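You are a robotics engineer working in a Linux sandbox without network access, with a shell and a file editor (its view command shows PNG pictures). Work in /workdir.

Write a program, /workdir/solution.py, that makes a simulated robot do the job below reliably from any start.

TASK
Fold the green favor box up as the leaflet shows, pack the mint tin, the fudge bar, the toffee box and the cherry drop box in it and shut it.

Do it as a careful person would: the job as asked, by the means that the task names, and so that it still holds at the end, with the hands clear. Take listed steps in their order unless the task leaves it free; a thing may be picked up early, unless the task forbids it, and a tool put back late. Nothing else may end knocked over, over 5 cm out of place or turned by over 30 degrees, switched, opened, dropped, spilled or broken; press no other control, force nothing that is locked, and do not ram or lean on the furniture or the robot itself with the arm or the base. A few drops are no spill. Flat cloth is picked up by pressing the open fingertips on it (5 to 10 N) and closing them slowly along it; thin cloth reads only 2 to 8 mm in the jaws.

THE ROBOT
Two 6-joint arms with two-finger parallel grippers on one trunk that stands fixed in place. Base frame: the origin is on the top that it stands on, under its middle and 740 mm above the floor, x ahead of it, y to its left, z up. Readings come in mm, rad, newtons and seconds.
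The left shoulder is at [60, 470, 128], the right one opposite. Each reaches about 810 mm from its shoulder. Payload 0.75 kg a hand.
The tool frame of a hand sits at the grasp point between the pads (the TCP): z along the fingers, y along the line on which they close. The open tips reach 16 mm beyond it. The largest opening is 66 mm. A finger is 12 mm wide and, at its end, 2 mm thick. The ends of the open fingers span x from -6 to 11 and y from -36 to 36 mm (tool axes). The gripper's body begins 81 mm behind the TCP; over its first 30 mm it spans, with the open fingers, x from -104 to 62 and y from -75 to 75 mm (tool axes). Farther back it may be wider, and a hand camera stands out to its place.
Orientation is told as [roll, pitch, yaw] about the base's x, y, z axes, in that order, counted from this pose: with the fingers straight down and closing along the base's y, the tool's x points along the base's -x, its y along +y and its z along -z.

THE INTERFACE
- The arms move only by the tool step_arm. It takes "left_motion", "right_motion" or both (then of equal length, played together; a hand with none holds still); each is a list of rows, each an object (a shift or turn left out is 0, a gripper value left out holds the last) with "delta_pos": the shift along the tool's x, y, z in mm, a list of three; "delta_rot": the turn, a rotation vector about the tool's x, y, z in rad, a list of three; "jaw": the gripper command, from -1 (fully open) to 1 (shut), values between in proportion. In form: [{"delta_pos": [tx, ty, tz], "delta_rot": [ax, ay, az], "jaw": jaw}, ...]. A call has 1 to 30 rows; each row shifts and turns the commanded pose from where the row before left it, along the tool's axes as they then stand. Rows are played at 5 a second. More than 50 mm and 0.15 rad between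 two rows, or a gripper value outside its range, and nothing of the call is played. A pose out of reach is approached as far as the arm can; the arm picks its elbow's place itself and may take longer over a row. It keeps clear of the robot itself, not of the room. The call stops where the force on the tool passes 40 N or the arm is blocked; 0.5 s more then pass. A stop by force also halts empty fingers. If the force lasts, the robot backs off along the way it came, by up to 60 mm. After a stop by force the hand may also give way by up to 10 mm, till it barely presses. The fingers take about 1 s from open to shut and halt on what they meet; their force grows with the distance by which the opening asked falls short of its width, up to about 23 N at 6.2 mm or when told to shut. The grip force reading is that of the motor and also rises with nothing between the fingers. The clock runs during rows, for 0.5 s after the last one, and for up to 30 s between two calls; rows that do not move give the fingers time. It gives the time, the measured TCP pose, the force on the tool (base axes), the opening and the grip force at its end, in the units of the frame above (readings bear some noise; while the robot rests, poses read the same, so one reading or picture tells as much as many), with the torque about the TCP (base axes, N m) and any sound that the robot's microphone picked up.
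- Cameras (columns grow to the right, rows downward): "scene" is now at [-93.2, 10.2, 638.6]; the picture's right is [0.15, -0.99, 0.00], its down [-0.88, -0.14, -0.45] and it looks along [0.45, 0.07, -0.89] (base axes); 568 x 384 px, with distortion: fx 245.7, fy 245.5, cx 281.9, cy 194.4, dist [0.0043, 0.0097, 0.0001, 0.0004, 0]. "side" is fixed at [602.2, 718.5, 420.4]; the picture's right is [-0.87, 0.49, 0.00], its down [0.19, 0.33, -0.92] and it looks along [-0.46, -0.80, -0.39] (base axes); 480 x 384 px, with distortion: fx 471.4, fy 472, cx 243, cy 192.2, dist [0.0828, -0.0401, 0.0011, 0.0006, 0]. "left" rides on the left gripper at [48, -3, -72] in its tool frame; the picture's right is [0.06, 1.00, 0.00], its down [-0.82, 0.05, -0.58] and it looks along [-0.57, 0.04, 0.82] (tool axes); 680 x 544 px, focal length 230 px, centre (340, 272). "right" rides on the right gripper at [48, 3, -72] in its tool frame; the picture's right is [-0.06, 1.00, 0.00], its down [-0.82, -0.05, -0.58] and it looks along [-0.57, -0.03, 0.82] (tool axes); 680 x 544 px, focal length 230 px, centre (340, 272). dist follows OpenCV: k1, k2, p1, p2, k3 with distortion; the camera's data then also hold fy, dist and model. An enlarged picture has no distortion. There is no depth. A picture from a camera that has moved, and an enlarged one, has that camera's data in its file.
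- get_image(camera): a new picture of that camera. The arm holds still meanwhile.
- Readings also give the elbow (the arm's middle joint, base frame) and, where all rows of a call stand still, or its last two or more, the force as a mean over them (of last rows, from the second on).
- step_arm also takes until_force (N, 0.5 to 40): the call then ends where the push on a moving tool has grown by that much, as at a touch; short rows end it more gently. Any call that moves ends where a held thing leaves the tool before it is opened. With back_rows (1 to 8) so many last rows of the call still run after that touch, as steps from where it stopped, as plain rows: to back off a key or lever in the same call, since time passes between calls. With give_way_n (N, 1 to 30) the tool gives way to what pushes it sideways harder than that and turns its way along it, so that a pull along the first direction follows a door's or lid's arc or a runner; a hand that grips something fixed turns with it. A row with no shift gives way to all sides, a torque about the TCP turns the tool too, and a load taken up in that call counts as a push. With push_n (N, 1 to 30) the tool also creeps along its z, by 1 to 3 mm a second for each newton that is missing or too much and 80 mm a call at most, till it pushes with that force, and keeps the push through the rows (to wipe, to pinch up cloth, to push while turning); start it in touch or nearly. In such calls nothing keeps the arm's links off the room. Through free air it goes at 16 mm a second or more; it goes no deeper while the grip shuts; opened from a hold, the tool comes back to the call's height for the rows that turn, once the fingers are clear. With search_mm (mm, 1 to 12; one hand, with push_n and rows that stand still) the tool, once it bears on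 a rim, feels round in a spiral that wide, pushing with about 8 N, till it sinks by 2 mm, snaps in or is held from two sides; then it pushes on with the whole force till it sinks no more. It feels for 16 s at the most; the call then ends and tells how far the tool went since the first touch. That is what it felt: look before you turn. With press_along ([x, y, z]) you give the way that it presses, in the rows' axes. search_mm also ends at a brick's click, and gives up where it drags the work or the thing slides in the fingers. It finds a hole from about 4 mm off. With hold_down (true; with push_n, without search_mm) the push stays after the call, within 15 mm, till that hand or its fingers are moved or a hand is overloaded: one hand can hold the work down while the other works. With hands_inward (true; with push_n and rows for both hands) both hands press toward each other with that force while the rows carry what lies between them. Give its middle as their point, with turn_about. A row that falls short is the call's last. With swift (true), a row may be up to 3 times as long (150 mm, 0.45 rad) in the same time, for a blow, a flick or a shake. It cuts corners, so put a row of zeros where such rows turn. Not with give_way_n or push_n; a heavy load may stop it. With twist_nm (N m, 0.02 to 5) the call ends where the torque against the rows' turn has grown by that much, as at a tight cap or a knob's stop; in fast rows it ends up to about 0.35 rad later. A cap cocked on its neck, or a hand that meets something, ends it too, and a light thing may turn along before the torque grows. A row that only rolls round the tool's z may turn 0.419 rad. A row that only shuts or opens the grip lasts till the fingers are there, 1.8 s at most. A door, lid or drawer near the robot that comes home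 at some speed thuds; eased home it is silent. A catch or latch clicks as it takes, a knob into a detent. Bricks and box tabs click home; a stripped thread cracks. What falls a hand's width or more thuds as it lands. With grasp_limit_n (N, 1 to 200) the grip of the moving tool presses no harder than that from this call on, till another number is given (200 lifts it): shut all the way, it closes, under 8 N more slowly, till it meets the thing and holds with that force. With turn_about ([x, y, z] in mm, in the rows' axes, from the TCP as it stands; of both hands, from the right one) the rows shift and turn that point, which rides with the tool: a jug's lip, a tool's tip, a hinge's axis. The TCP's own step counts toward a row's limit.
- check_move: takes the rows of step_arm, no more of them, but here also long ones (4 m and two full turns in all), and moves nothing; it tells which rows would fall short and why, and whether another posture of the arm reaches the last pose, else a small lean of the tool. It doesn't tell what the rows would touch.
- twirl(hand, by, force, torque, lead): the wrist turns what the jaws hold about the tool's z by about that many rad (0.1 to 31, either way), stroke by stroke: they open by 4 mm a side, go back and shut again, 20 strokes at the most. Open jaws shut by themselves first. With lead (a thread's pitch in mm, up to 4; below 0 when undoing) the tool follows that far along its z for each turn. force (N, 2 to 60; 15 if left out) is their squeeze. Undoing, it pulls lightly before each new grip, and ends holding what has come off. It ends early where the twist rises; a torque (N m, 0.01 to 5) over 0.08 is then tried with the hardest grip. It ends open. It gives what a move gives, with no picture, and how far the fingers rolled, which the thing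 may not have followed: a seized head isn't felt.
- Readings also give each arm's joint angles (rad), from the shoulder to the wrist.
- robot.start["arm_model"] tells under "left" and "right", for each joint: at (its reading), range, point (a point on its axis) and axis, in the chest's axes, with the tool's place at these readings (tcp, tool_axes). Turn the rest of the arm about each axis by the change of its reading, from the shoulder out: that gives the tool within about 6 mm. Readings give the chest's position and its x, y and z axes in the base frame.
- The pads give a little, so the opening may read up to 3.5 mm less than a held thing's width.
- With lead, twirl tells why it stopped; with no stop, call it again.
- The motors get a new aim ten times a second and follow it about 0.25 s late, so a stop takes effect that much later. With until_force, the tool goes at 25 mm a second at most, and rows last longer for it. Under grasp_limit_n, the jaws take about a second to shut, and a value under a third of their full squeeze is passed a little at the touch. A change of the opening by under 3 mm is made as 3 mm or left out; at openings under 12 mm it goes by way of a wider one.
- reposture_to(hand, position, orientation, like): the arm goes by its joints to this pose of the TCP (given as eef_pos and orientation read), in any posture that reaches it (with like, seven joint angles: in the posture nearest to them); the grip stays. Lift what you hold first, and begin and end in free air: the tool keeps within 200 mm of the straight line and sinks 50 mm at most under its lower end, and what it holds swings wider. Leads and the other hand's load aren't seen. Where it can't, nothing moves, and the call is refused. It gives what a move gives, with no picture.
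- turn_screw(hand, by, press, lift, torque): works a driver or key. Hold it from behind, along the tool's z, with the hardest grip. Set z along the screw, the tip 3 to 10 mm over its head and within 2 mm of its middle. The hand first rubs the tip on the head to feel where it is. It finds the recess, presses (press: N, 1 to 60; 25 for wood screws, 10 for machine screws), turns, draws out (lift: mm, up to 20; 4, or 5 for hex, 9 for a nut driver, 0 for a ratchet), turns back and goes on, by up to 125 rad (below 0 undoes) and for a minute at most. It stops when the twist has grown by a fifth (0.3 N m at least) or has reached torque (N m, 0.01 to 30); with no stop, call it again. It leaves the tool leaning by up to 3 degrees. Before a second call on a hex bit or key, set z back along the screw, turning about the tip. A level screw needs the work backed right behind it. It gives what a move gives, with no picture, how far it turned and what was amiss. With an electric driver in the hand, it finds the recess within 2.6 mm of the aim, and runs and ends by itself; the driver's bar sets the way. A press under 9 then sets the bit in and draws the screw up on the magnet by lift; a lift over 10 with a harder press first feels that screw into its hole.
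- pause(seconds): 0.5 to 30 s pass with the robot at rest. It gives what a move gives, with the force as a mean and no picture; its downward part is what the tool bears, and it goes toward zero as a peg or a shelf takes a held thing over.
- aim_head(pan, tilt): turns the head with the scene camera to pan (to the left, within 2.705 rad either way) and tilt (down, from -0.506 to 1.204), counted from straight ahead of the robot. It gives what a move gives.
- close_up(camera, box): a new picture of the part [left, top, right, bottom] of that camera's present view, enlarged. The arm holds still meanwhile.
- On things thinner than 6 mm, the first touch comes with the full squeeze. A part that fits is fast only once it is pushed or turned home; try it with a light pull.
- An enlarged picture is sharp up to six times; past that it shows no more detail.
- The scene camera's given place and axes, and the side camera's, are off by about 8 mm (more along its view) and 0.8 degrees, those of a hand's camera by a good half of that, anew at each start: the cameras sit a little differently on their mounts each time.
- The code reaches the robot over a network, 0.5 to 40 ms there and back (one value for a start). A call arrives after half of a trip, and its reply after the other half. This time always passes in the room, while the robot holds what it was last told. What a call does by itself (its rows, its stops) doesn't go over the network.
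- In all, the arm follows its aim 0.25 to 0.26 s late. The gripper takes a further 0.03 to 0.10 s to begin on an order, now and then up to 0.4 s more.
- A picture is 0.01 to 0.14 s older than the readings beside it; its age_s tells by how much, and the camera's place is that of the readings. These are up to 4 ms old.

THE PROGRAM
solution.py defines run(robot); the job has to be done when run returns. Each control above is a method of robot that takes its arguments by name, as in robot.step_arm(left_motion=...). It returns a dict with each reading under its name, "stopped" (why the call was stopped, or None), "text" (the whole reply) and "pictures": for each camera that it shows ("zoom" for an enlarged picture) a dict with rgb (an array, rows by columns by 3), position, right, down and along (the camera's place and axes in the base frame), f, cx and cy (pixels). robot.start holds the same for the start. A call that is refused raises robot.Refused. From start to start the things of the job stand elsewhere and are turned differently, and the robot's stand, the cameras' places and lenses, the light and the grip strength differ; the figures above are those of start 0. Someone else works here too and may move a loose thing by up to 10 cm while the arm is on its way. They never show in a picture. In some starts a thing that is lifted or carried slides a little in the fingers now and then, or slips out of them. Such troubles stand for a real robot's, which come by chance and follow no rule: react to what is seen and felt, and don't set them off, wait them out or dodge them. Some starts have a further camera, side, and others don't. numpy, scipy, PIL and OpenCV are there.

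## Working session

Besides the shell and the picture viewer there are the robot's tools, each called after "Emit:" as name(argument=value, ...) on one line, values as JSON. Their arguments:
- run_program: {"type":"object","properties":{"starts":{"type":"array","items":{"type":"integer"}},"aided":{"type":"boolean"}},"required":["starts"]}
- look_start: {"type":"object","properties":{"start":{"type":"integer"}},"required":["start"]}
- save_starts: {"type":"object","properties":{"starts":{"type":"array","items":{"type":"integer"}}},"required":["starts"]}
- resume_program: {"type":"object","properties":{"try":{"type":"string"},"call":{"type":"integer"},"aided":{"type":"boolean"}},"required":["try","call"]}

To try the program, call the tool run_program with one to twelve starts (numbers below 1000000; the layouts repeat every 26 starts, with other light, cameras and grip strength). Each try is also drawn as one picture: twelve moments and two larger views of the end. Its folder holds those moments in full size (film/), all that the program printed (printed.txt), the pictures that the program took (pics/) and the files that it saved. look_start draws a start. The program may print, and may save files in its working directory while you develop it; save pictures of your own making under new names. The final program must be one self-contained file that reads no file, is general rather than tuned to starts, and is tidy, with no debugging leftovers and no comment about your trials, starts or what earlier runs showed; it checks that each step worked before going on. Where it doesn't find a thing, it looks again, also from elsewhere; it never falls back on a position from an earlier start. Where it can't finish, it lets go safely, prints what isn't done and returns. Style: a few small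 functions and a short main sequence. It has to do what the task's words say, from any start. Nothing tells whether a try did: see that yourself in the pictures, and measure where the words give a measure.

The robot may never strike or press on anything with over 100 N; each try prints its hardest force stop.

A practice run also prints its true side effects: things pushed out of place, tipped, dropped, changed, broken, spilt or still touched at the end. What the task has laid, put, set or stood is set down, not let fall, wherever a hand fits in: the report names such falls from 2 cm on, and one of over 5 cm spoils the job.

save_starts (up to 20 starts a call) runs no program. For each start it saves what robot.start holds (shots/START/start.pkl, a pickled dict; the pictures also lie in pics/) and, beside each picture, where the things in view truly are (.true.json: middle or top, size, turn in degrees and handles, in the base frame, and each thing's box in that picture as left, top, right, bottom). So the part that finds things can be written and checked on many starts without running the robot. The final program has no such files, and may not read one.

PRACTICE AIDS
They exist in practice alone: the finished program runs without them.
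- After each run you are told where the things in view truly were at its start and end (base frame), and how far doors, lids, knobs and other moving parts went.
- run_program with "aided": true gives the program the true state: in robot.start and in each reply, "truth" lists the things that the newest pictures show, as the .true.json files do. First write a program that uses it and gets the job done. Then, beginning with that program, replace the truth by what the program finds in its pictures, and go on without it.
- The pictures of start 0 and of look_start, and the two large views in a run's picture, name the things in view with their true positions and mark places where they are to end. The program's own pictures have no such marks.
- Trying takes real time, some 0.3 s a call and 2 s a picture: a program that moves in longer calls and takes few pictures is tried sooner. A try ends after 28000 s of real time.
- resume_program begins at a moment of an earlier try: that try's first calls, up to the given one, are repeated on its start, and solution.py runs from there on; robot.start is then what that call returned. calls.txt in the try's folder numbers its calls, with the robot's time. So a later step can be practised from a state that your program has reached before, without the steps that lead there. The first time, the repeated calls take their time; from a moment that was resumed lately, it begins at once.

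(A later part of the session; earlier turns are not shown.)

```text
truly, parts that move: green favor box left front ear turns from 90 (shut) to 0 (open) degrees: -0 at the start, -27.9 to 151.9 on the way, 89.5 at the end; green favor box right front ear turns from 90 (shut) to 0 (open) degrees: -0 at the start, -27.9 to 153 on the way, 89.5 at the end; green favor box left outer wall turns from 90 (shut) to 0 (open) degrees: -0 at the start, -0 to 90.5 on the way, 89.5 at the end; green favor box left wall top turns from 90 (shut) to 0 (open) degrees: 0 at the start, 0 to 99.2 on the way, 91.4 at the end; green favor box left inner wall turns from 90 (shut) to 0 (open) degrees: 0 at the start, 0 to 109.2 on the way, 87.9 at the end; green favor box front wall turns from 90 (shut) to 0 (open) degrees: 0 at the start, 0 to 146.8 on the way, 89 at the end; green favor box right inner wall turns from 90 (shut) to 0 (open) degrees: 0 at the start, 0 to 109.6 on the way, 89.8 at the end; green favor box right wall top turns from 90 (shut) to 0 (open) degrees: 0 at the start, 0 to 99.3 on the way, 89.5 at the end
Trouble: the fudge bar is not where it was
The box is folded, packed and shut.

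start 490661: the program ran to its end; ended at 912 s after 619 calls; force stops 0; side effects: none; picture: runs/105_start490661/film.png
truly, at the start (base frame, mm): green favor box middle [195.0, -5.0, 2.0], turned 80.0 degrees; mint tin middle [272.0, -215.0, 9.0], turned 153.0 degrees; green favor box inside top [192.0, -4.0, 3.0], turned 80.0 degrees; fudge bar middle [155.0, -314.0, 9.0], turned 8.0 degrees; toffee box middle [312.0, 154.0, 9.0], turned 130.0 degrees; cherry drop box middle [275.0, 250.0, 9.0], turned 166.0 degrees; green favor box right front ear middle [292.0, 94.0, 2.0], turned to -0.0 degrees (shut 90.0, open 0.0); green favor box right outer wall middle [215.0, 114.0, 2.0], turned to -0.0 degrees (shut 90.0, open 0.0); green favor box right wall top middle [220.0, 143.0, 2.0], turned to 0.0 degrees (shut 90.0, open 0.0); green favor box front wall middle [275.0, -18.0, 2.0], turned to 0.0 degrees (shut 90.0, open 0.0); green favor box left front ear middle [255.0, -130.0, 2.0], turned to -0.0 degrees (shut 90.0, open 0.0); green favor box right inner wall middle [225.0, 172.0, 2.0], turned to 0.0 degrees (shut 90.0, open 0.0); green favor box left inner wall middle [166.0, -181.0, 2.0], turned to -0.0 degrees (shut 90.0, open 0.0); green favor box left wall top middle [171.0, -153.0, 2.0], turned to -0.0 degrees (shut 90.0, open 0.0); green favor box left outer wall middle [176.0, -123.0, 2.0], turned to -0.0 degrees (shut 90.0, open 0.0); green favor box right back ear middle [136.0, 120.0, 2.0], turned to 0.0 degrees (shut 90.0, open 0.0)
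truly, at the end (base frame, mm): green favor box middle [251.0, 0.0, 2.0], turned -97.0 degrees; mint tin middle [277.0, -48.0, 12.0], turned 83.0 degrees; green favor box inside top [255.0, 0.0, 3.0], turned -97.0 degrees; fudge bar middle [290.0, 33.0, 12.0], turned 83.0 degrees; toffee box middle [246.0, 43.0, 12.0], turned 84.0 degrees; cherry drop box middle [236.0, -36.0, 12.0], turned -97.0 degrees; green favor box left wall top middle [261.0, 90.0, 55.0], turned to 89.5 degrees (shut 90.0, open 0.0); green favor box right wall top middle [240.0, -90.0, 54.0], turned to 91.1 degrees (shut 90.0, open 0.0); green favor box left outer wall middle [261.0, 93.0, 28.0], turned to 89.5 degrees (shut 90.0, open 0.0); green favor box right back ear middle [270.0, -93.0, 26.0], turned to 89.5 degrees (shut 90.0, open 0.0); green favor box left back ear middle [291.0, 86.0, 26.0], turned to 89.5 degrees (shut 90.0, open 0.0); green favor box left inner wall middle [261.0, 86.0, 29.0], turned to 89.7 degrees (shut 90.0, open 0.0); green favor box left lid wing middle [260.0, 82.0, 33.0], turned to 88.8 degrees (shut 90.0, open 0.0); green favor box left front ear middle [230.0, 93.0, 27.0], turned to 89.5 degrees (shut 90.0, open 0.0); green favor box right outer wall middle [240.0, -93.0, 28.0], turned to 89.5 degrees (shut 90.0, open 0.0); green favor box right inner wall middle [241.0, -86.0, 28.0], turned to 88.1 degrees (shut 90.0, open 0.0)
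truly, parts that move: green favor box right front ear turns from 90 (shut) to 0 (open) degrees: -0 at the start, -41 to 153.3 on the way, 89.5 at the end; green favor box right outer wall turns from 90 (shut) to 0 (open) degrees: -0 at the start, -0 to 90.5 on the way, 89.5 at the end; green favor box right wall top turns from 90 (shut) to 0 (open) degrees: 0 at the start, 0 to 98.3 on the way, 91.1 at the end; green favor box front wall turns from 90 (shut) to 0 (open) degrees: 0 at the start, 0 to 149.9 on the way, 89 at the end; green favor box left front ear turns from 90 (shut) to 0 (open) degrees: -0 at the start, -41 to 153.6 on the way, 89.5 at the end; green favor box right inner wall turns from 90 (shut) to 0 (open) degrees: 0 at the start, 0 to 109.9 on the way, 88.1 at the end; green favor box left inner wall turns from 90 (shut) to 0 (open) degrees: -0 at the start, -0 to 109 on the way, 89.7 at the end; green favor box left wall top turns from 90 (shut) to 0 (open) degrees: -0 at the start, -0 to 98.8 on the way, 89.5 at the end
Trouble: the fudge bar had to be drawn clear first
The box is folded, packed and shut.

start 461502: the program ran to its end; ended at 839 s after 546 calls; force stops 0; side effects: none; picture: runs/105_start461502/film.png
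truly, at the start (base frame, mm): green favor box middle [178.0, 5.0, 2.0], turned 67.0 degrees; mint tin middle [254.0, -357.0, 9.0], turned 57.0 degrees; green favor box inside top [174.0, 6.0, 3.0], turned 67.0 degrees; fudge bar middle [26.0, -249.0, 9.0], turned 147.0 degrees; toffee box middle [162.0, 310.0, 9.0], turned 91.0 degrees; cherry drop box middle [307.0, 250.0, 9.0], turned 17.0 degrees; green favor box right front ear middle [295.0, 78.0, 2.0], turned to -0.0 degrees (shut 90.0, open 0.0); green favor box left front ear middle [206.0, -131.0, 2.0], turned to -0.0 degrees (shut 90.0, open 0.0); green favor box right wall top middle [236.0, 143.0, 2.0], turned to 0.0 degrees (shut 90.0, open 0.0); green favor box front wall middle [252.0, -27.0, 2.0], turned to 0.0 degrees (shut 90.0, open 0.0); green favor box right outer wall middle [225.0, 115.0, 2.0], turned to -0.0 degrees (shut 90.0, open 0.0); green favor box right inner wall middle [248.0, 170.0, 2.0], turned to 0.0 degrees (shut 90.0, open 0.0); green favor box left outer wall middle [131.0, -106.0, 2.0], turned to -0.0 degrees (shut 90.0, open 0.0); green favor box left wall top middle [119.0, -133.0, 2.0], turned to 0.0 degrees (shut 90.0, open 0.0); green favor box right back ear middle [149.0, 140.0, 2.0], turned to 0.0 degrees (shut 90.0, open 0.0); green favor box left inner wall middle [108.0, -160.0, 2.0], turned to 0.0 degrees (shut 90.0, open 0.0)
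truly, at the end (base frame, mm): green favor box middle [242.0, 5.0, 2.0], turned -94.0 degrees; mint tin middle [271.0, -40.0, 12.0], turned 87.0 degrees; green favor box inside top [246.0, 5.0, 3.0], turned -94.0 degrees; fudge bar middle [279.0, 38.0, 12.0], turned 86.0 degrees; toffee box middle [236.0, 49.0, 12.0], turned 87.0 degrees; cherry drop box middle [228.0, -31.0, 12.0], turned 88.0 degrees; green favor box left wall top middle [247.0, 95.0, 55.0], turned to 90.4 degrees (shut 90.0, open 0.0); green favor box right wall top middle [236.0, -85.0, 55.0], turned to 91.1 degrees (shut 90.0, open 0.0); green favor box left outer wall middle [247.0, 99.0, 28.0], turned to 89.5 degrees (shut 90.0, open 0.0); green favor box left back ear middle [277.0, 93.0, 26.0], turned to 89.5 degrees (shut 90.0, open 0.0); green favor box left inner wall middle [247.0, 91.0, 28.0], turned to 88.8 degrees (shut 90.0, open 0.0); green favor box left lid wing middle [247.0, 87.0, 33.0], turned to 88.8 degrees (shut 90.0, open 0.0); green favor box right back ear middle [266.0, -87.0, 26.0], turned to 89.5 degrees (shut 90.0, open 0.0); green favor box right outer wall middle [236.0, -88.0, 28.0], turned to 89.5 degrees (shut 90.0, open 0.0); green favor box left front ear middle [216.0, 97.0, 27.0], turned to 89.5 degrees (shut 90.0, open 0.0); green favor box right inner wall middle [236.0, -81.0, 28.0], turned to 88.2 degrees (shut 90.0, open 0.0)
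truly, parts that move: green favor box right front ear turns from 90 (shut) to 0 (open) degrees: -0 at the start, -38.9 to 155.6 on the way, 89.5 at the end; green favor box left front ear turns from 90 (shut) to 0 (open) degrees: -0 at the start, -38.9 to 153.6 on the way, 89.5 at the end; green favor box right wall top turns from 90 (shut) to 0 (open) degrees: 0 at the start, 0 to 99.3 on the way, 91.1 at the end; green favor box front wall turns from 90 (shut) to 0 (open) degrees: 0 at the start, 0 to 149.4 on the way, 89.1 at the end; green favor box right outer wall turns from 90 (shut) to 0 (open) degrees: -0 at the start, -0 to 90.5 on the way, 89.5 at the end; green favor box right inner wall turns from 90 (shut) to 0 (open) degrees: 0 at the start, 0 to 110.3 on the way, 88.2 at the end; green favor box left outer wall turns from 90 (shut) to 0 (open) degrees: -0 at the start, -0 to 90.5 on the way, 89.5 at the end; green favor box left wall top turns from 90 (shut) to 0 (open) degrees: 0 at the start, 0 to 99.2 on the way, 90.4 at the end
The box is folded, packed and shut.

start 556331: the program ran to its end; ended at 877 s after 577 calls; force stops 0; side effects: none; picture: runs/105_start556331/film.png
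truly, at the start (base frame, mm): green favor box middle [269.0, 13.0, 2.0], turned 121.0 degrees; mint tin middle [238.0, -232.0, 9.0], turned 65.0 degrees; green favor box inside top [266.0, 11.0, 3.0], turned 121.0 degrees; fudge bar middle [90.0, -223.0, 9.0], turned -95.0 degrees; toffee box middle [221.0, 365.0, 9.0], turned 8.0 degrees; cherry drop box middle [71.0, 149.0, 9.0], turned -143.0 degrees; green favor box right front ear middle [279.0, 151.0, 2.0], turned to -0.0 degrees (shut 90.0, open 0.0); green favor box front wall middle [338.0, 54.0, 2.0], turned to 0.0 degrees (shut 90.0, open 0.0); green favor box left back ear middle [259.0, -125.0, 2.0], turned to 0.0 degrees (shut 90.0, open 0.0); green favor box left outer wall middle [330.0, -91.0, 2.0], turned to -0.0 degrees (shut 90.0, open 0.0); green favor box left wall top middle [346.0, -116.0, 2.0], turned to 0.0 degrees (shut 90.0, open 0.0); green favor box back wall middle [200.0, -28.0, 2.0], turned to -0.0 degrees (shut 90.0, open 0.0); green favor box left inner wall middle [360.0, -141.0, 2.0], turned to 0.0 degrees (shut 90.0, open 0.0); green favor box left front ear middle [395.0, -44.0, 2.0], turned to -0.0 degrees (shut 90.0, open 0.0); green favor box left lid wing middle [183.0, -156.0, 2.0], turned to 0.0 degrees (shut 90.0, open 0.0); green favor box right outer wall middle [208.0, 116.0, 2.0], turned to -0.0 degrees (shut 90.0, open 0.0)
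truly, at the end (base frame, mm): green favor box middle [249.0, 2.0, 2.0], turned -93.0 degrees; mint tin middle [279.0, -43.0, 12.0], turned 87.0 degrees; green favor box inside top [253.0, 1.0, 3.0], turned -93.0 degrees; fudge bar middle [285.0, 35.0, 12.0], turned -93.0 degrees; toffee box middle [242.0, 45.0, 12.0], turned 88.0 degrees; cherry drop box middle [234.0, -34.0, 12.0], turned -92.0 degrees; green favor box left wall top middle [253.0, 92.0, 54.0], turned to 91.2 degrees (shut 90.0, open 0.0); green favor box right wall top middle [244.0, -88.0, 55.0], turned to 90.7 degrees (shut 90.0, open 0.0); green favor box left outer wall middle [253.0, 95.0, 28.0], turned to 89.5 degrees (shut 90.0, open 0.0); green favor box left back ear middle [283.0, 90.0, 26.0], turned to 89.5 degrees (shut 90.0, open 0.0); green favor box right back ear middle [274.0, -90.0, 26.0], turned to 89.5 degrees (shut 90.0, open 0.0); green favor box right outer wall middle [244.0, -92.0, 28.0], turned to 89.5 degrees (shut 90.0, open 0.0); green favor box left inner wall middle [253.0, 88.0, 28.0], turned to 88.0 degrees (shut 90.0, open 0.0); green favor box left lid wing middle [252.0, 84.0, 34.0], turned to 88.7 degrees (shut 90.0, open 0.0); green favor box left front ear middle [222.0, 93.0, 27.0], turned to 89.5 degrees (shut 90.0, open 0.0); green favor box right inner wall middle [244.0, -85.0, 28.0], turned to 88.5 degrees (shut 90.0, open 0.0)
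truly, parts that move: green favor box right front ear turns from 90 (shut) to 0 (open) degrees: -0 at the start, -71.4 to 154.9 on the way, 89.5 at the end; green favor box front wall turns from 90 (shut) to 0 (open) degrees: 0 at the start, 0 to 158.7 on the way, 89 at the end; green favor box left back ear turns from 90 (shut) to 0 (open) degrees: 0 at the start, -44.1 to 152.5 on the way, 89.5 at the end; green favor box left outer wall turns from 90 (shut) to 0 (open) degrees: -0 at the start, -0 to 90.5 on the way, 89.5 at the end; green favor box left wall top turns from 90 (shut) to 0 (open) degrees: 0 at the start, 0 to 98.7 on the way, 91.2 at the end; green favor box back wall turns from 90 (shut) to 0 (open) degrees: -0 at the start, -0.3 to 160.8 on the way, 91.4 at the end; green favor box left inner wall turns from 90 (shut) to 0 (open) degrees: 0 at the start, 0 to 109.9 on the way, 88 at the end; green favor box left front ear turns from 90 (shut) to 0 (open) degrees: -0 at the start, -71.4 to 153.4 on the way, 89.5 at the end
Trouble: the cherry drop box is not where it was
The box is folded, packed and shut.

start 133355: the program ran to its end; ended at 858 s after 602 calls; force stops 0; side effects: none; picture: runs/105_start133355/film.png
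truly, at the start (base frame, mm): green favor box middle [223.0, -14.0, 2.0], turned 79.0 degrees; mint tin middle [277.0, -246.0, 9.0], turned 25.0 degrees; green favor box inside top [219.0, -13.0, 3.0], turned 79.0 degrees; fudge bar middle [107.0, -317.0, 9.0], turned -98.0 degrees; toffee box middle [136.0, 320.0, 9.0], turned 153.0 degrees; cherry drop box middle [288.0, 280.0, 9.0], turned 132.0 degrees; green favor box left front ear middle [278.0, -140.0, 2.0], turned to -0.0 degrees (shut 90.0, open 0.0); green favor box front wall middle [301.0, -29.0, 2.0], turned to 0.0 degrees (shut 90.0, open 0.0); green favor box left outer wall middle [199.0, -131.0, 2.0], turned to -0.0 degrees (shut 90.0, open 0.0); green favor box left wall top middle [193.0, -160.0, 2.0], turned to 0.0 degrees (shut 90.0, open 0.0); green favor box left inner wall middle [187.0, -189.0, 2.0], turned to 0.0 degrees (shut 90.0, open 0.0); green favor box right inner wall middle [258.0, 162.0, 2.0], turned to 0.0 degrees (shut 90.0, open 0.0); green favor box right wall top middle [253.0, 133.0, 2.0], turned to 0.0 degrees (shut 90.0, open 0.0); green favor box right front ear middle [323.0, 82.0, 2.0], turned to -0.0 degrees (shut 90.0, open 0.0); green favor box right outer wall middle [247.0, 104.0, 2.0], turned to -0.0 degrees (shut 90.0, open 0.0); green favor box left back ear middle [123.0, -109.0, 2.0], turned to 0.0 degrees (shut 90.0, open 0.0)
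truly, at the end (base frame, mm): green favor box middle [233.0, -1.0, 2.0], turned -95.0 degrees; mint tin middle [261.0, -47.0, 12.0], turned 85.0 degrees; green favor box inside top [237.0, -2.0, 3.0], turned -95.0 degrees; fudge bar middle [271.0, 32.0, 12.0], turned -95.0 degrees; toffee box middle [228.0, 43.0, 12.0], turned 85.0 degrees; cherry drop box middle [219.0, -36.0, 12.0], turned 86.0 degrees; green favor box left wall top middle [241.0, 89.0, 55.0], turned to 89.3 degrees (shut 90.0, open 0.0); green favor box right wall top middle [225.0, -91.0, 55.0], turned to 88.8 degrees (shut 90.0, open 0.0); green favor box right back ear middle [255.0, -94.0, 26.0], turned to 89.5 degrees (shut 90.0, open 0.0); green favor box left outer wall middle [241.0, 92.0, 28.0], turned to 89.5 degrees (shut 90.0, open 0.0); green favor box right outer wall middle [225.0, -94.0, 28.0], turned to 89.5 degrees (shut 90.0, open 0.0); green favor box left back ear middle [270.0, 86.0, 26.0], turned to 89.5 degrees (shut 90.0, open 0.0); green favor box left inner wall middle [240.0, 85.0, 29.0], turned to 89.9 degrees (shut 90.0, open 0.0); green favor box right inner wall middle [226.0, -87.0, 29.0], turned to 90.4 degrees (shut 90.0, open 0.0); green favor box left lid wing middle [240.0, 81.0, 33.0], turned to 88.8 degrees (shut 90.0, open 0.0); green favor box right lid wing middle [226.0, -83.0, 33.0], turned to 88.8 degrees (shut 90.0, open 0.0)
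truly, parts that move: green favor box left front ear turns from 90 (shut) to 0 (open) degrees: -0 at the start, -51.7 to 148.7 on the way, 89.5 at the end; green favor box front wall turns from 90 (shut) to 0 (open) degrees: 0 at the start, 0 to 152.9 on the way, 89 at the end; green favor box left outer wall turns from 90 (shut) to 0 (open) degrees: -0 at the start, -0.1 to 90.5 on the way, 89.5 at the end; green favor box left wall top turns from 90 (shut) to 0 (open) degrees: 0 at the start, 0 to 99.1 on the way, 89.3 at the end; green favor box left inner wall turns from 90 (shut) to 0 (open) degrees: 0 at the start, 0 to 109.6 on the way, 89.9 at the end; green favor box right inner wall turns from 90 (shut) to 0 (open) degrees: 0 at the start, 0 to 110.1 on the way, 90.4 at the end; green favor box right wall top turns from 90 (shut) to 0 (open) degrees: 0 at the start, 0 to 99.3 on the way, 88.8 at the end; green favor box right front ear turns from 90 (shut) to 0 (open) degrees: -0 at the start, -51.7 to 155.2 on the way, 89.5 at the end
Trouble: the fudge bar had to be drawn clear first
Trouble: the toffee box had to be drawn clear first
The box is folded, packed and shut.

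start 694796: the program ran to its end; ended at 682 s after 548 calls; force stops 0; side effects: none; picture: runs/105_start694796/film.png
truly, at the start (base frame, mm): green favor box middle [223.0, -11.0, 2.0], turned 93.0 degrees; mint tin middle [26.0, -306.0, 9.0], turned 116.0 degrees; green favor box inside top [219.0, -11.0, 3.0], turned 93.0 degrees; fudge bar middle [167.0, -274.0, 9.0], turned -66.0 degrees; toffee box middle [62.0, 231.0, 9.0], turned -8.0 degrees; cherry drop box middle [72.0, 339.0, 9.0], turned 111.0 degrees; green favor box right front ear middle [296.0, 107.0, 2.0], turned to -0.0 degrees (shut 90.0, open 0.0); green favor box left front ear middle [308.0, -120.0, 2.0], turned to -0.0 degrees (shut 90.0, open 0.0); green favor box right outer wall middle [216.0, 109.0, 2.0], turned to -0.0 degrees (shut 90.0, open 0.0); green favor box right wall top middle [215.0, 139.0, 2.0], turned to 0.0 degrees (shut 90.0, open 0.0); green favor box right inner wall middle [213.0, 168.0, 2.0], turned to 0.0 degrees (shut 90.0, open 0.0); green favor box left inner wall middle [233.0, -190.0, 2.0], turned to 0.0 degrees (shut 90.0, open 0.0); green favor box front wall middle [303.0, -7.0, 2.0], turned to 0.0 degrees (shut 90.0, open 0.0); green favor box left wall top middle [231.0, -161.0, 2.0], turned to 0.0 degrees (shut 90.0, open 0.0); green favor box left outer wall middle [230.0, -131.0, 2.0], turned to -0.0 degrees (shut 90.0, open 0.0); green favor box right back ear middle [138.0, 98.0, 2.0], turned to 0.0 degrees (shut 90.0, open 0.0)
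truly, at the end (base frame, mm): green favor box middle [230.0, 4.0, 2.0], turned -90.0 degrees; mint tin middle [19.0, -356.0, 9.0], turned 116.0 degrees; green favor box inside top [234.0, 4.0, 3.0], turned -90.0 degrees; fudge bar middle [149.0, -279.0, 9.0], turned -90.0 degrees; toffee box middle [12.0, 239.0, 9.0], turned -90.0 degrees; cherry drop box middle [72.0, 339.0, 9.0], turned 111.0 degrees; green favor box left lid wing middle [322.0, 105.0, 93.0], turned to 0.3 degrees (shut 90.0, open 0.0); green favor box right lid wing middle [323.0, -97.0, 93.0], turned to -0.9 degrees (shut 90.0, open 0.0); green favor box left wall top middle [230.0, 94.0, 55.0], turned to 89.1 degrees (shut 90.0, open 0.0); green favor box right wall top middle [230.0, -86.0, 54.0], turned to 91.2 degrees (shut 90.0, open 0.0); green favor box left back ear middle [261.0, 94.0, 27.0], turned to 89.5 degrees (shut 90.0, open 0.0); green favor box left outer wall middle [230.0, 98.0, 28.0], turned to 89.5 degrees (shut 90.0, open 0.0); green favor box left inner wall middle [230.0, 91.0, 29.0], turned to 90.1 degrees (shut 90.0, open 0.0); green favor box right back ear middle [261.0, -86.0, 27.0], turned to 89.5 degrees (shut 90.0, open 0.0); green favor box right outer wall middle [230.0, -89.0, 28.0], turned to 89.5 degrees (shut 90.0, open 0.0); green favor box left front ear middle [199.0, 94.0, 27.0], turned to 89.5 degrees (shut 90.0, open 0.0)
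truly, parts that move: green favor box right front ear turns from 90 (shut) to 0 (open) degrees: -0 at the start, -30.3 to 155.1 on the way, 89.5 at the end; green favor box left front ear turns from 90 (shut) to 0 (open) degrees: -0 at the start, -30.3 to 153.5 on the way, 89.5 at the end; green favor box right outer wall turns from 90 (shut) to 0 (open) degrees: -0 at the start, -0 to 90.5 on the way, 89.5 at the end; green favor box right wall top turns from 90 (shut) to 0 (open) degrees: 0 at the start, 0 to 99.2 on the way, 91.2 at the end; green favor box right inner wall turns from 90 (shut) to 0 (open) degrees: 0 at the start, 0 to 109 on the way, 88 at the end; green favor box left inner wall turns from 90 (shut) to 0 (open) degrees: 0 at the start, 0 to 109.8 on the way, 90.1 at the end; green favor box front wall turns from 90 (shut) to 0 (open) degrees: 0 at the start, 0 to 147.4 on the way, 87.5 at the end; green favor box left wall top turns from 90 (shut) to 0 (open) degrees: 0 at the start, 0 to 98.5 on the way, 89.1 at the end
Trouble: the mint tin is not where it was
Trouble: the mint tin had to be drawn clear first
Trouble: the mint tin had to be drawn clear first
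Trouble: the mint tin had to be drawn clear first
Trouble: the mint tin had to be drawn clear first
Trouble: the mint tin had to be drawn clear first
Trouble: the mint tin had to be drawn clear first
Stopped: no success in 7 tries. Not done: pack the mint tin; pack the fudge bar; pack the toffee box; pack the cherry drop box; shut the lid

start 448196: the program ran to its end; ended at 915 s after 644 calls; force stops 0; side effects: none; picture: runs/105_start448196/film.png
truly, at the start (base frame, mm): green favor box middle [201.0, 6.0, 2.0], turned 121.0 degrees; mint tin middle [87.0, -304.0, 9.0], turned 114.0 degrees; green favor box inside top [197.0, 4.0, 3.0], turned 121.0 degrees; fudge bar middle [207.0, -343.0, 9.0], turned -148.0 degrees; toffee box middle [214.0, 378.0, 9.0], turned -158.0 degrees; cherry drop box middle [81.0, 330.0, 9.0], turned -154.0 degrees; green favor box left front ear middle [326.0, -52.0, 2.0], turned to -0.0 degrees (shut 90.0, open 0.0); green favor box left wall top middle [277.0, -123.0, 2.0], turned to 0.0 degrees (shut 90.0, open 0.0); green favor box left inner wall middle [292.0, -149.0, 2.0], turned to 0.0 degrees (shut 90.0, open 0.0); green favor box left outer wall middle [262.0, -98.0, 2.0], turned to -0.0 degrees (shut 90.0, open 0.0); green favor box left back ear middle [190.0, -132.0, 2.0], turned to 0.0 degrees (shut 90.0, open 0.0); green favor box front wall middle [270.0, 47.0, 2.0], turned to 0.0 degrees (shut 90.0, open 0.0); green favor box right front ear middle [211.0, 144.0, 2.0], turned to -0.0 degrees (shut 90.0, open 0.0); green favor box back wall middle [131.0, -35.0, 2.0], turned to -0.0 degrees (shut 90.0, open 0.0); green favor box left lid wing middle [114.0, -163.0, 2.0], turned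 to 0.0 degrees (shut 90.0, open 0.0); green favor box right outer wall middle [139.0, 109.0, 2.0], turned to -0.0 degrees (shut 90.0, open 0.0)
truly, at the end (base frame, mm): green favor box middle [249.0, -1.0, 2.0], turned -93.0 degrees; mint tin middle [279.0, -48.0, 12.0], turned 88.0 degrees; green favor box inside top [253.0, -1.0, 3.0], turned -93.0 degrees; fudge bar middle [286.0, 35.0, 12.0], turned -93.0 degrees; toffee box middle [242.0, 44.0, 12.0], turned -93.0 degrees; cherry drop box middle [237.0, -41.0, 12.0], turned -92.0 degrees; green favor box left wall top middle [253.0, 90.0, 54.0], turned to 91.4 degrees (shut 90.0, open 0.0); green favor box right wall top middle [245.0, -91.0, 55.0], turned to 88.8 degrees (shut 90.0, open 0.0); green favor box left outer wall middle [253.0, 93.0, 28.0], turned to 89.5 degrees (shut 90.0, open 0.0); green favor box left back ear middle [283.0, 88.0, 26.0], turned to 89.5 degrees (shut 90.0, open 0.0); green favor box left inner wall middle [253.0, 86.0, 28.0], turned to 87.8 degrees (shut 90.0, open 0.0); green favor box left lid wing middle [253.0, 82.0, 33.0], turned to 88.8 degrees (shut 90.0, open 0.0); green favor box left front ear middle [222.0, 91.0, 27.0], turned to 89.5 degrees (shut 90.0, open 0.0); green favor box right back ear middle [275.0, -92.0, 26.0], turned to 89.5 degrees (shut 90.0, open 0.0); green favor box right outer wall middle [245.0, -94.0, 28.0], turned to 89.5 degrees (shut 90.0, open 0.0); green favor box right inner wall middle [245.0, -87.0, 29.0], turned to 90.4 degrees (shut 90.0, open 0.0)
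truly, parts that move: green favor box left front ear turns from 90 (shut) to 0 (open) degrees: -0 at the start, -33.6 to 154 on the way, 89.5 at the end; green favor box left wall top turns from 90 (shut) to 0 (open) degrees: 0 at the start, 0 to 98.8 on the way, 91.4 at the end; green favor box left inner wall turns from 90 (shut) to 0 (open) degrees: 0 at the start, 0 to 109.6 on the way, 87.8 at the end; green favor box left outer wall turns from 90 (shut) to 0 (open) degrees: -0 at the start, -0 to 90.5 on the way, 89.5 at the end; green favor box left back ear turns from 90 (shut) to 0 (open) degrees: 0 at the start, -41.2 to 152.6 on the way, 89.5 at the end; green favor box front wall turns from 90 (shut) to 0 (open) degrees: 0 at the start, 0 to 148.1 on the way, 89.1 at the end; green favor box right front ear turns from 90 (shut) to 0 (open) degrees: -0 at the start, -33.6 to 152.6 on the way, 89.5 at the end; green favor box back wall turns from 90 (shut) to 0 (open) degrees: -0 at the start, -0.3 to 159.3 on the way, 91.4 at the end
Trouble: the toffee box had to be drawn clear first
Trouble: the tabs did not click
Trouble: the mint tin had to be drawn clear first
Trouble: a move was stopped: stopped in row 7 (right hand): the held thing left the tool; the commanded pose is now the measured one
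Trouble: the cherry drop box had to be drawn clear first
The box is folded, packed and shut.

start 574659: the program ran to its end; ended at 877 s after 595 calls; force stops 0; side effects: none; picture: runs/105_start574659/film.png
truly, at the start (base frame, mm): green favor box middle [220.0, -121.0, 2.0], turned 85.0 degrees; mint tin middle [80.0, -299.0, 9.0], turned 0.0 degrees; green favor box inside top [216.0, -121.0, 3.0], turned 85.0 degrees; fudge bar middle [235.0, -371.0, 9.0], turned -94.0 degrees; toffee box middle [225.0, 150.0, 9.0], turned 79.0 degrees; cherry drop box middle [113.0, 320.0, 9.0], turned 68.0 degrees; green favor box right front ear middle [308.0, -15.0, 2.0], turned to -0.0 degrees (shut 90.0, open 0.0); green favor box right outer wall middle [230.0, -2.0, 2.0], turned to -0.0 degrees (shut 90.0, open 0.0); green favor box right wall top middle [233.0, 28.0, 2.0], turned to 0.0 degrees (shut 90.0, open 0.0); green favor box right inner wall middle [235.0, 57.0, 2.0], turned to 0.0 degrees (shut 90.0, open 0.0); green favor box front wall middle [300.0, -128.0, 2.0], turned to 0.0 degrees (shut 90.0, open 0.0); green favor box right back ear middle [151.0, -2.0, 2.0], turned to 0.0 degrees (shut 90.0, open 0.0); green favor box back wall middle [139.0, -114.0, 2.0], turned to -0.0 degrees (shut 90.0, open 0.0); green favor box right lid wing middle [69.0, -7.0, 2.0], turned to 0.0 degrees (shut 90.0, open 0.0); green favor box left inner wall middle [205.0, -300.0, 2.0], turned to 0.0 degrees (shut 90.0, open 0.0); green favor box left front ear middle [289.0, -241.0, 2.0], turned to -0.0 degrees (shut 90.0, open 0.0)
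truly, at the end (base frame, mm): green favor box middle [243.0, 6.0, 2.0], turned -93.0 degrees; mint tin middle [273.0, -41.0, 12.0], turned -93.0 degrees; green favor box inside top [247.0, 6.0, 3.0], turned -93.0 degrees; fudge bar middle [279.0, 36.0, 12.0], turned -93.0 degrees; toffee box middle [236.0, 46.0, 12.0], turned 87.0 degrees; cherry drop box middle [230.0, -32.0, 12.0], turned 88.0 degrees; green favor box left wall top middle [247.0, 96.0, 55.0], turned to 90.2 degrees (shut 90.0, open 0.0); green favor box right wall top middle [239.0, -84.0, 55.0], turned to 90.4 degrees (shut 90.0, open 0.0); green favor box left outer wall middle [247.0, 99.0, 28.0], turned to 89.5 degrees (shut 90.0, open 0.0); green favor box left back ear middle [277.0, 94.0, 26.0], turned to 89.5 degrees (shut 90.0, open 0.0); green favor box left inner wall middle [247.0, 92.0, 29.0], turned to 89.0 degrees (shut 90.0, open 0.0); green favor box left lid wing middle [246.0, 88.0, 34.0], turned to 88.7 degrees (shut 90.0, open 0.0); green favor box right back ear middle [268.0, -86.0, 26.0], turned to 89.5 degrees (shut 90.0, open 0.0); green favor box right outer wall middle [238.0, -88.0, 28.0], turned to 89.5 degrees (shut 90.0, open 0.0); green favor box left front ear middle [216.0, 97.0, 27.0], turned to 89.5 degrees (shut 90.0, open 0.0); green favor box right inner wall middle [239.0, -81.0, 28.0], turned to 88.8 degrees (shut 90.0, open 0.0)
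truly, parts that move: green favor box right front ear turns from 90 (shut) to 0 (open) degrees: -0 at the start, -67.4 to 156.9 on the way, 89.5 at the end; green favor box right outer wall turns from 90 (shut) to 0 (open) degrees: -0 at the start, -0 to 90.5 on the way, 89.5 at the end; green favor box right wall top turns from 90 (shut) to 0 (open) degrees: 0 at the start, 0 to 98.4 on the way, 90.4 at the end; green favor box right inner wall turns from 90 (shut) to 0 (open) degrees: 0 at the start, 0 to 110.3 on the way, 88.8 at the end; green favor box front wall turns from 90 (shut) to 0 (open) degrees: 0 at the start, 0 to 157.6 on the way, 89 at the end; green favor box right back ear turns from 90 (shut) to 0 (open) degrees: 0 at the start, -66.6 to 152.8 on the way, 89.5 at the end; green favor box back wall turns from 90 (shut) to 0 (open) degrees: -0 at the start, -0 to 157.1 on the way, 91.4 at the end; green favor box right lid wing turns from 90 (shut) to 0 (open) degrees: 0 at the start, -1.5 to 110 on the way, 88.7 at the end
Trouble: the mint tin had to be drawn clear first
Trouble: the cherry drop box had to be drawn clear first
Trouble: the cherry drop box is not where it was
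The box is folded, packed and shut.

start 718995: the program ran to its end; ended at 804 s after 544 calls; force stops 0; side effects: none; picture: runs/105_start718995/film.png
truly, at the start (base frame, mm): green favor box middle [273.0, -3.0, 2.0], turned 61.0 degrees; mint tin middle [213.0, -304.0, 9.0], turned -89.0 degrees; green favor box inside top [270.0, -1.0, 3.0], turned 61.0 degrees; fudge bar middle [79.0, -283.0, 9.0], turned -53.0 degrees; toffee box middle [243.0, 235.0, 9.0], turned -169.0 degrees; cherry drop box middle [35.0, 307.0, 9.0], turned -125.0 degrees; green favor box right wall top middle [346.0, 127.0, 2.0], turned to 0.0 degrees (shut 90.0, open 0.0); green favor box right outer wall middle [332.0, 101.0, 2.0], turned to -0.0 degrees (shut 90.0, open 0.0); green favor box right inner wall middle [361.0, 153.0, 2.0], turned to 0.0 degrees (shut 90.0, open 0.0); green favor box right back ear middle [260.0, 134.0, 2.0], turned to 0.0 degrees (shut 90.0, open 0.0); green favor box right front ear middle [398.0, 57.0, 2.0], turned to -0.0 degrees (shut 90.0, open 0.0); green favor box left front ear middle [286.0, -141.0, 2.0], turned to -0.0 degrees (shut 90.0, open 0.0); green favor box front wall middle [343.0, -43.0, 2.0], turned to 0.0 degrees (shut 90.0, open 0.0); green favor box back wall middle [203.0, 36.0, 2.0], turned to -0.0 degrees (shut 90.0, open 0.0); green favor box right lid wing middle [183.0, 164.0, 2.0], turned to 0.0 degrees (shut 90.0, open 0.0); green favor box left outer wall middle [214.0, -108.0, 2.0], turned to -0.0 degrees (shut 90.0, open 0.0)
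truly, at the end (base frame, mm): green favor box middle [241.0, -2.0, 2.0], turned -93.0 degrees; mint tin middle [271.0, -47.0, 12.0], turned -93.0 degrees; green favor box inside top [245.0, -2.0, 3.0], turned -93.0 degrees; fudge bar middle [278.0, 34.0, 12.0], turned -93.0 degrees; toffee box middle [235.0, 42.0, 12.0], turned -93.0 degrees; cherry drop box middle [229.0, -37.0, 12.0], turned -93.0 degrees; green favor box left wall top middle [246.0, 89.0, 54.0], turned to 91.4 degrees (shut 90.0, open 0.0); green favor box right wall top middle [236.0, -92.0, 54.0], turned to 91.3 degrees (shut 90.0, open 0.0); green favor box right back ear middle [266.0, -93.0, 26.0], turned to 89.5 degrees (shut 90.0, open 0.0); green favor box left outer wall middle [246.0, 92.0, 28.0], turned to 89.5 degrees (shut 90.0, open 0.0); green favor box right outer wall middle [236.0, -95.0, 28.0], turned to 89.5 degrees (shut 90.0, open 0.0); green favor box left back ear middle [276.0, 87.0, 26.0], turned to 89.5 degrees (shut 90.0, open 0.0); green favor box left inner wall middle [246.0, 85.0, 28.0], turned to 87.8 degrees (shut 90.0, open 0.0); green favor box right inner wall middle [236.0, -88.0, 28.0], turned to 88.0 degrees (shut 90.0, open 0.0); green favor box left lid wing middle [246.0, 81.0, 33.0], turned to 88.8 degrees (shut 90.0, open 0.0); green favor box right lid wing middle [237.0, -84.0, 33.0], turned to 88.8 degrees (shut 90.0, open 0.0)
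truly, parts that move: green favor box right wall top turns from 90 (shut) to 0 (open) degrees: 0 at the start, 0 to 99.3 on the way, 91.3 at the end; green favor box right outer wall turns from 90 (shut) to 0 (open) degrees: -0 at the start, -0 to 90.5 on the way, 89.5 at the end; green favor box right inner wall turns from 90 (shut) to 0 (open) degrees: 0 at the start, 0 to 108.4 on the way, 88 at the end; green favor box right back ear turns from 90 (shut) to 0 (open) degrees: 0 at the start, -73.6 to 153 on the way, 89.5 at the end; green favor box right front ear turns from 90 (shut) to 0 (open) degrees: -0 at the start, -33.8 to 154 on the way, 89.5 at the end; green favor box left front ear turns from 90 (shut) to 0 (open) degrees: -0 at the start, -33.8 to 154.9 on the way, 89.5 at the end; green favor box front wall turns from 90 (shut) to 0 (open) degrees: 0 at the start, 0 to 148.2 on the way, 89 at the end; green favor box back wall turns from 90 (shut) to 0 (open) degrees: -0 at the start, -0 to 159.4 on the way, 91.4 at the end
Trouble: the cherry drop box had to be drawn clear first
The box is folded, packed and shut.

start 839499: the program ran to its end; ended at 821 s after 570 calls; force stops 0; side effects: none; picture: runs/105_start839499/film.png
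truly, at the start (base frame, mm): green favor box middle [264.0, -20.0, 2.0], turned 66.0 degrees; mint tin middle [285.0, -310.0, 9.0], turned -92.0 degrees; green favor box inside top [260.0, -19.0, 3.0], turned 66.0 degrees; fudge bar middle [313.0, -438.0, 9.0], turned -135.0 degrees; toffee box middle [54.0, 249.0, 9.0], turned -58.0 degrees; cherry drop box middle [202.0, 362.0, 9.0], turned -98.0 degrees; green favor box right wall top middle [325.0, 117.0, 2.0], turned to 0.0 degrees (shut 90.0, open 0.0); green favor box right inner wall middle [337.0, 144.0, 2.0], turned to 0.0 degrees (shut 90.0, open 0.0); green favor box right outer wall middle [313.0, 90.0, 2.0], turned to -0.0 degrees (shut 90.0, open 0.0); green favor box right front ear middle [382.0, 51.0, 2.0], turned to -0.0 degrees (shut 90.0, open 0.0); green favor box right back ear middle [237.0, 116.0, 2.0], turned to 0.0 degrees (shut 90.0, open 0.0); green favor box left front ear middle [290.0, -156.0, 2.0], turned to -0.0 degrees (shut 90.0, open 0.0); green favor box left inner wall middle [191.0, -184.0, 2.0], turned to 0.0 degrees (shut 90.0, open 0.0); green favor box left wall top middle [203.0, -157.0, 2.0], turned to 0.0 degrees (shut 90.0, open 0.0); green favor box front wall middle [337.0, -53.0, 2.0], turned to 0.0 degrees (shut 90.0, open 0.0); green favor box left outer wall middle [215.0, -130.0, 2.0], turned to -0.0 degrees (shut 90.0, open 0.0)
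truly, at the end (base frame, mm): green favor box middle [243.0, 1.0, 2.0], turned -94.0 degrees; mint tin middle [272.0, -44.0, 12.0], turned -94.0 degrees; green favor box inside top [247.0, 1.0, 3.0], turned -94.0 degrees; fudge bar middle [281.0, 37.0, 12.0], turned -94.0 degrees; toffee box middle [237.0, 44.0, 12.0], turned -94.0 degrees; cherry drop box middle [230.0, -36.0, 12.0], turned -93.0 degrees; green favor box left wall top middle [249.0, 91.0, 54.0], turned to 91.5 degrees (shut 90.0, open 0.0); green favor box right wall top middle [237.0, -89.0, 55.0], turned to 90.4 degrees (shut 90.0, open 0.0); green favor box left outer wall middle [249.0, 94.0, 28.0], turned to 89.5 degrees (shut 90.0, open 0.0); green favor box left back ear middle [279.0, 89.0, 26.0], turned to 89.5 degrees (shut 90.0, open 0.0); green favor box right back ear middle [267.0, -91.0, 26.0], turned to 89.5 degrees (shut 90.0, open 0.0); green favor box right outer wall middle [237.0, -93.0, 28.0], turned to 89.5 degrees (shut 90.0, open 0.0); green favor box left inner wall middle [249.0, 87.0, 28.0], turned to 87.7 degrees (shut 90.0, open 0.0); green favor box left lid wing middle [249.0, 83.0, 33.0], turned to 88.8 degrees (shut 90.0, open 0.0); green favor box left front ear middle [218.0, 93.0, 27.0], turned to 89.5 degrees (shut 90.0, open 0.0); green favor box right inner wall middle [238.0, -85.0, 28.0], turned to 88.8 degrees (shut 90.0, open 0.0)
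truly, parts that move: green favor box right wall top turns from 90 (shut) to 0 (open) degrees: 0 at the start, 0 to 98.7 on the way, 90.4 at the end; green favor box right inner wall turns from 90 (shut) to 0 (open) degrees: 0 at the start, 0 to 110.4 on the way, 88.8 at the end; green favor box right outer wall turns from 90 (shut) to 0 (open) degrees: -0 at the start, -0 to 90.5 on the way, 89.5 at the end; green favor box right front ear turns from 90 (shut) to 0 (open) degrees: -0 at the start, -42.1 to 153.2 on the way, 89.5 at the end; green favor box right back ear turns from 90 (shut) to 0 (open) degrees: 0 at the start, -77.5 to 152.2 on the way, 89.5 at the end; green favor box left front ear turns from 90 (shut) to 0 (open) degrees: -0 at the start, -42.1 to 154.7 on the way, 89.5 at the end; green favor box left inner wall turns from 90 (shut) to 0 (open) degrees: 0 at the start, 0 to 110.1 on the way, 87.7 at the end; green favor box left wall top turns from 90 (shut) to 0 (open) degrees: 0 at the start, 0 to 99.2 on the way, 91.5 at the end
Trouble: the cherry drop box had to be drawn clear first
Trouble: the toffee box is not where it was
Trouble: the toffee box had to be drawn clear first
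The box is folded, packed and shut.
```

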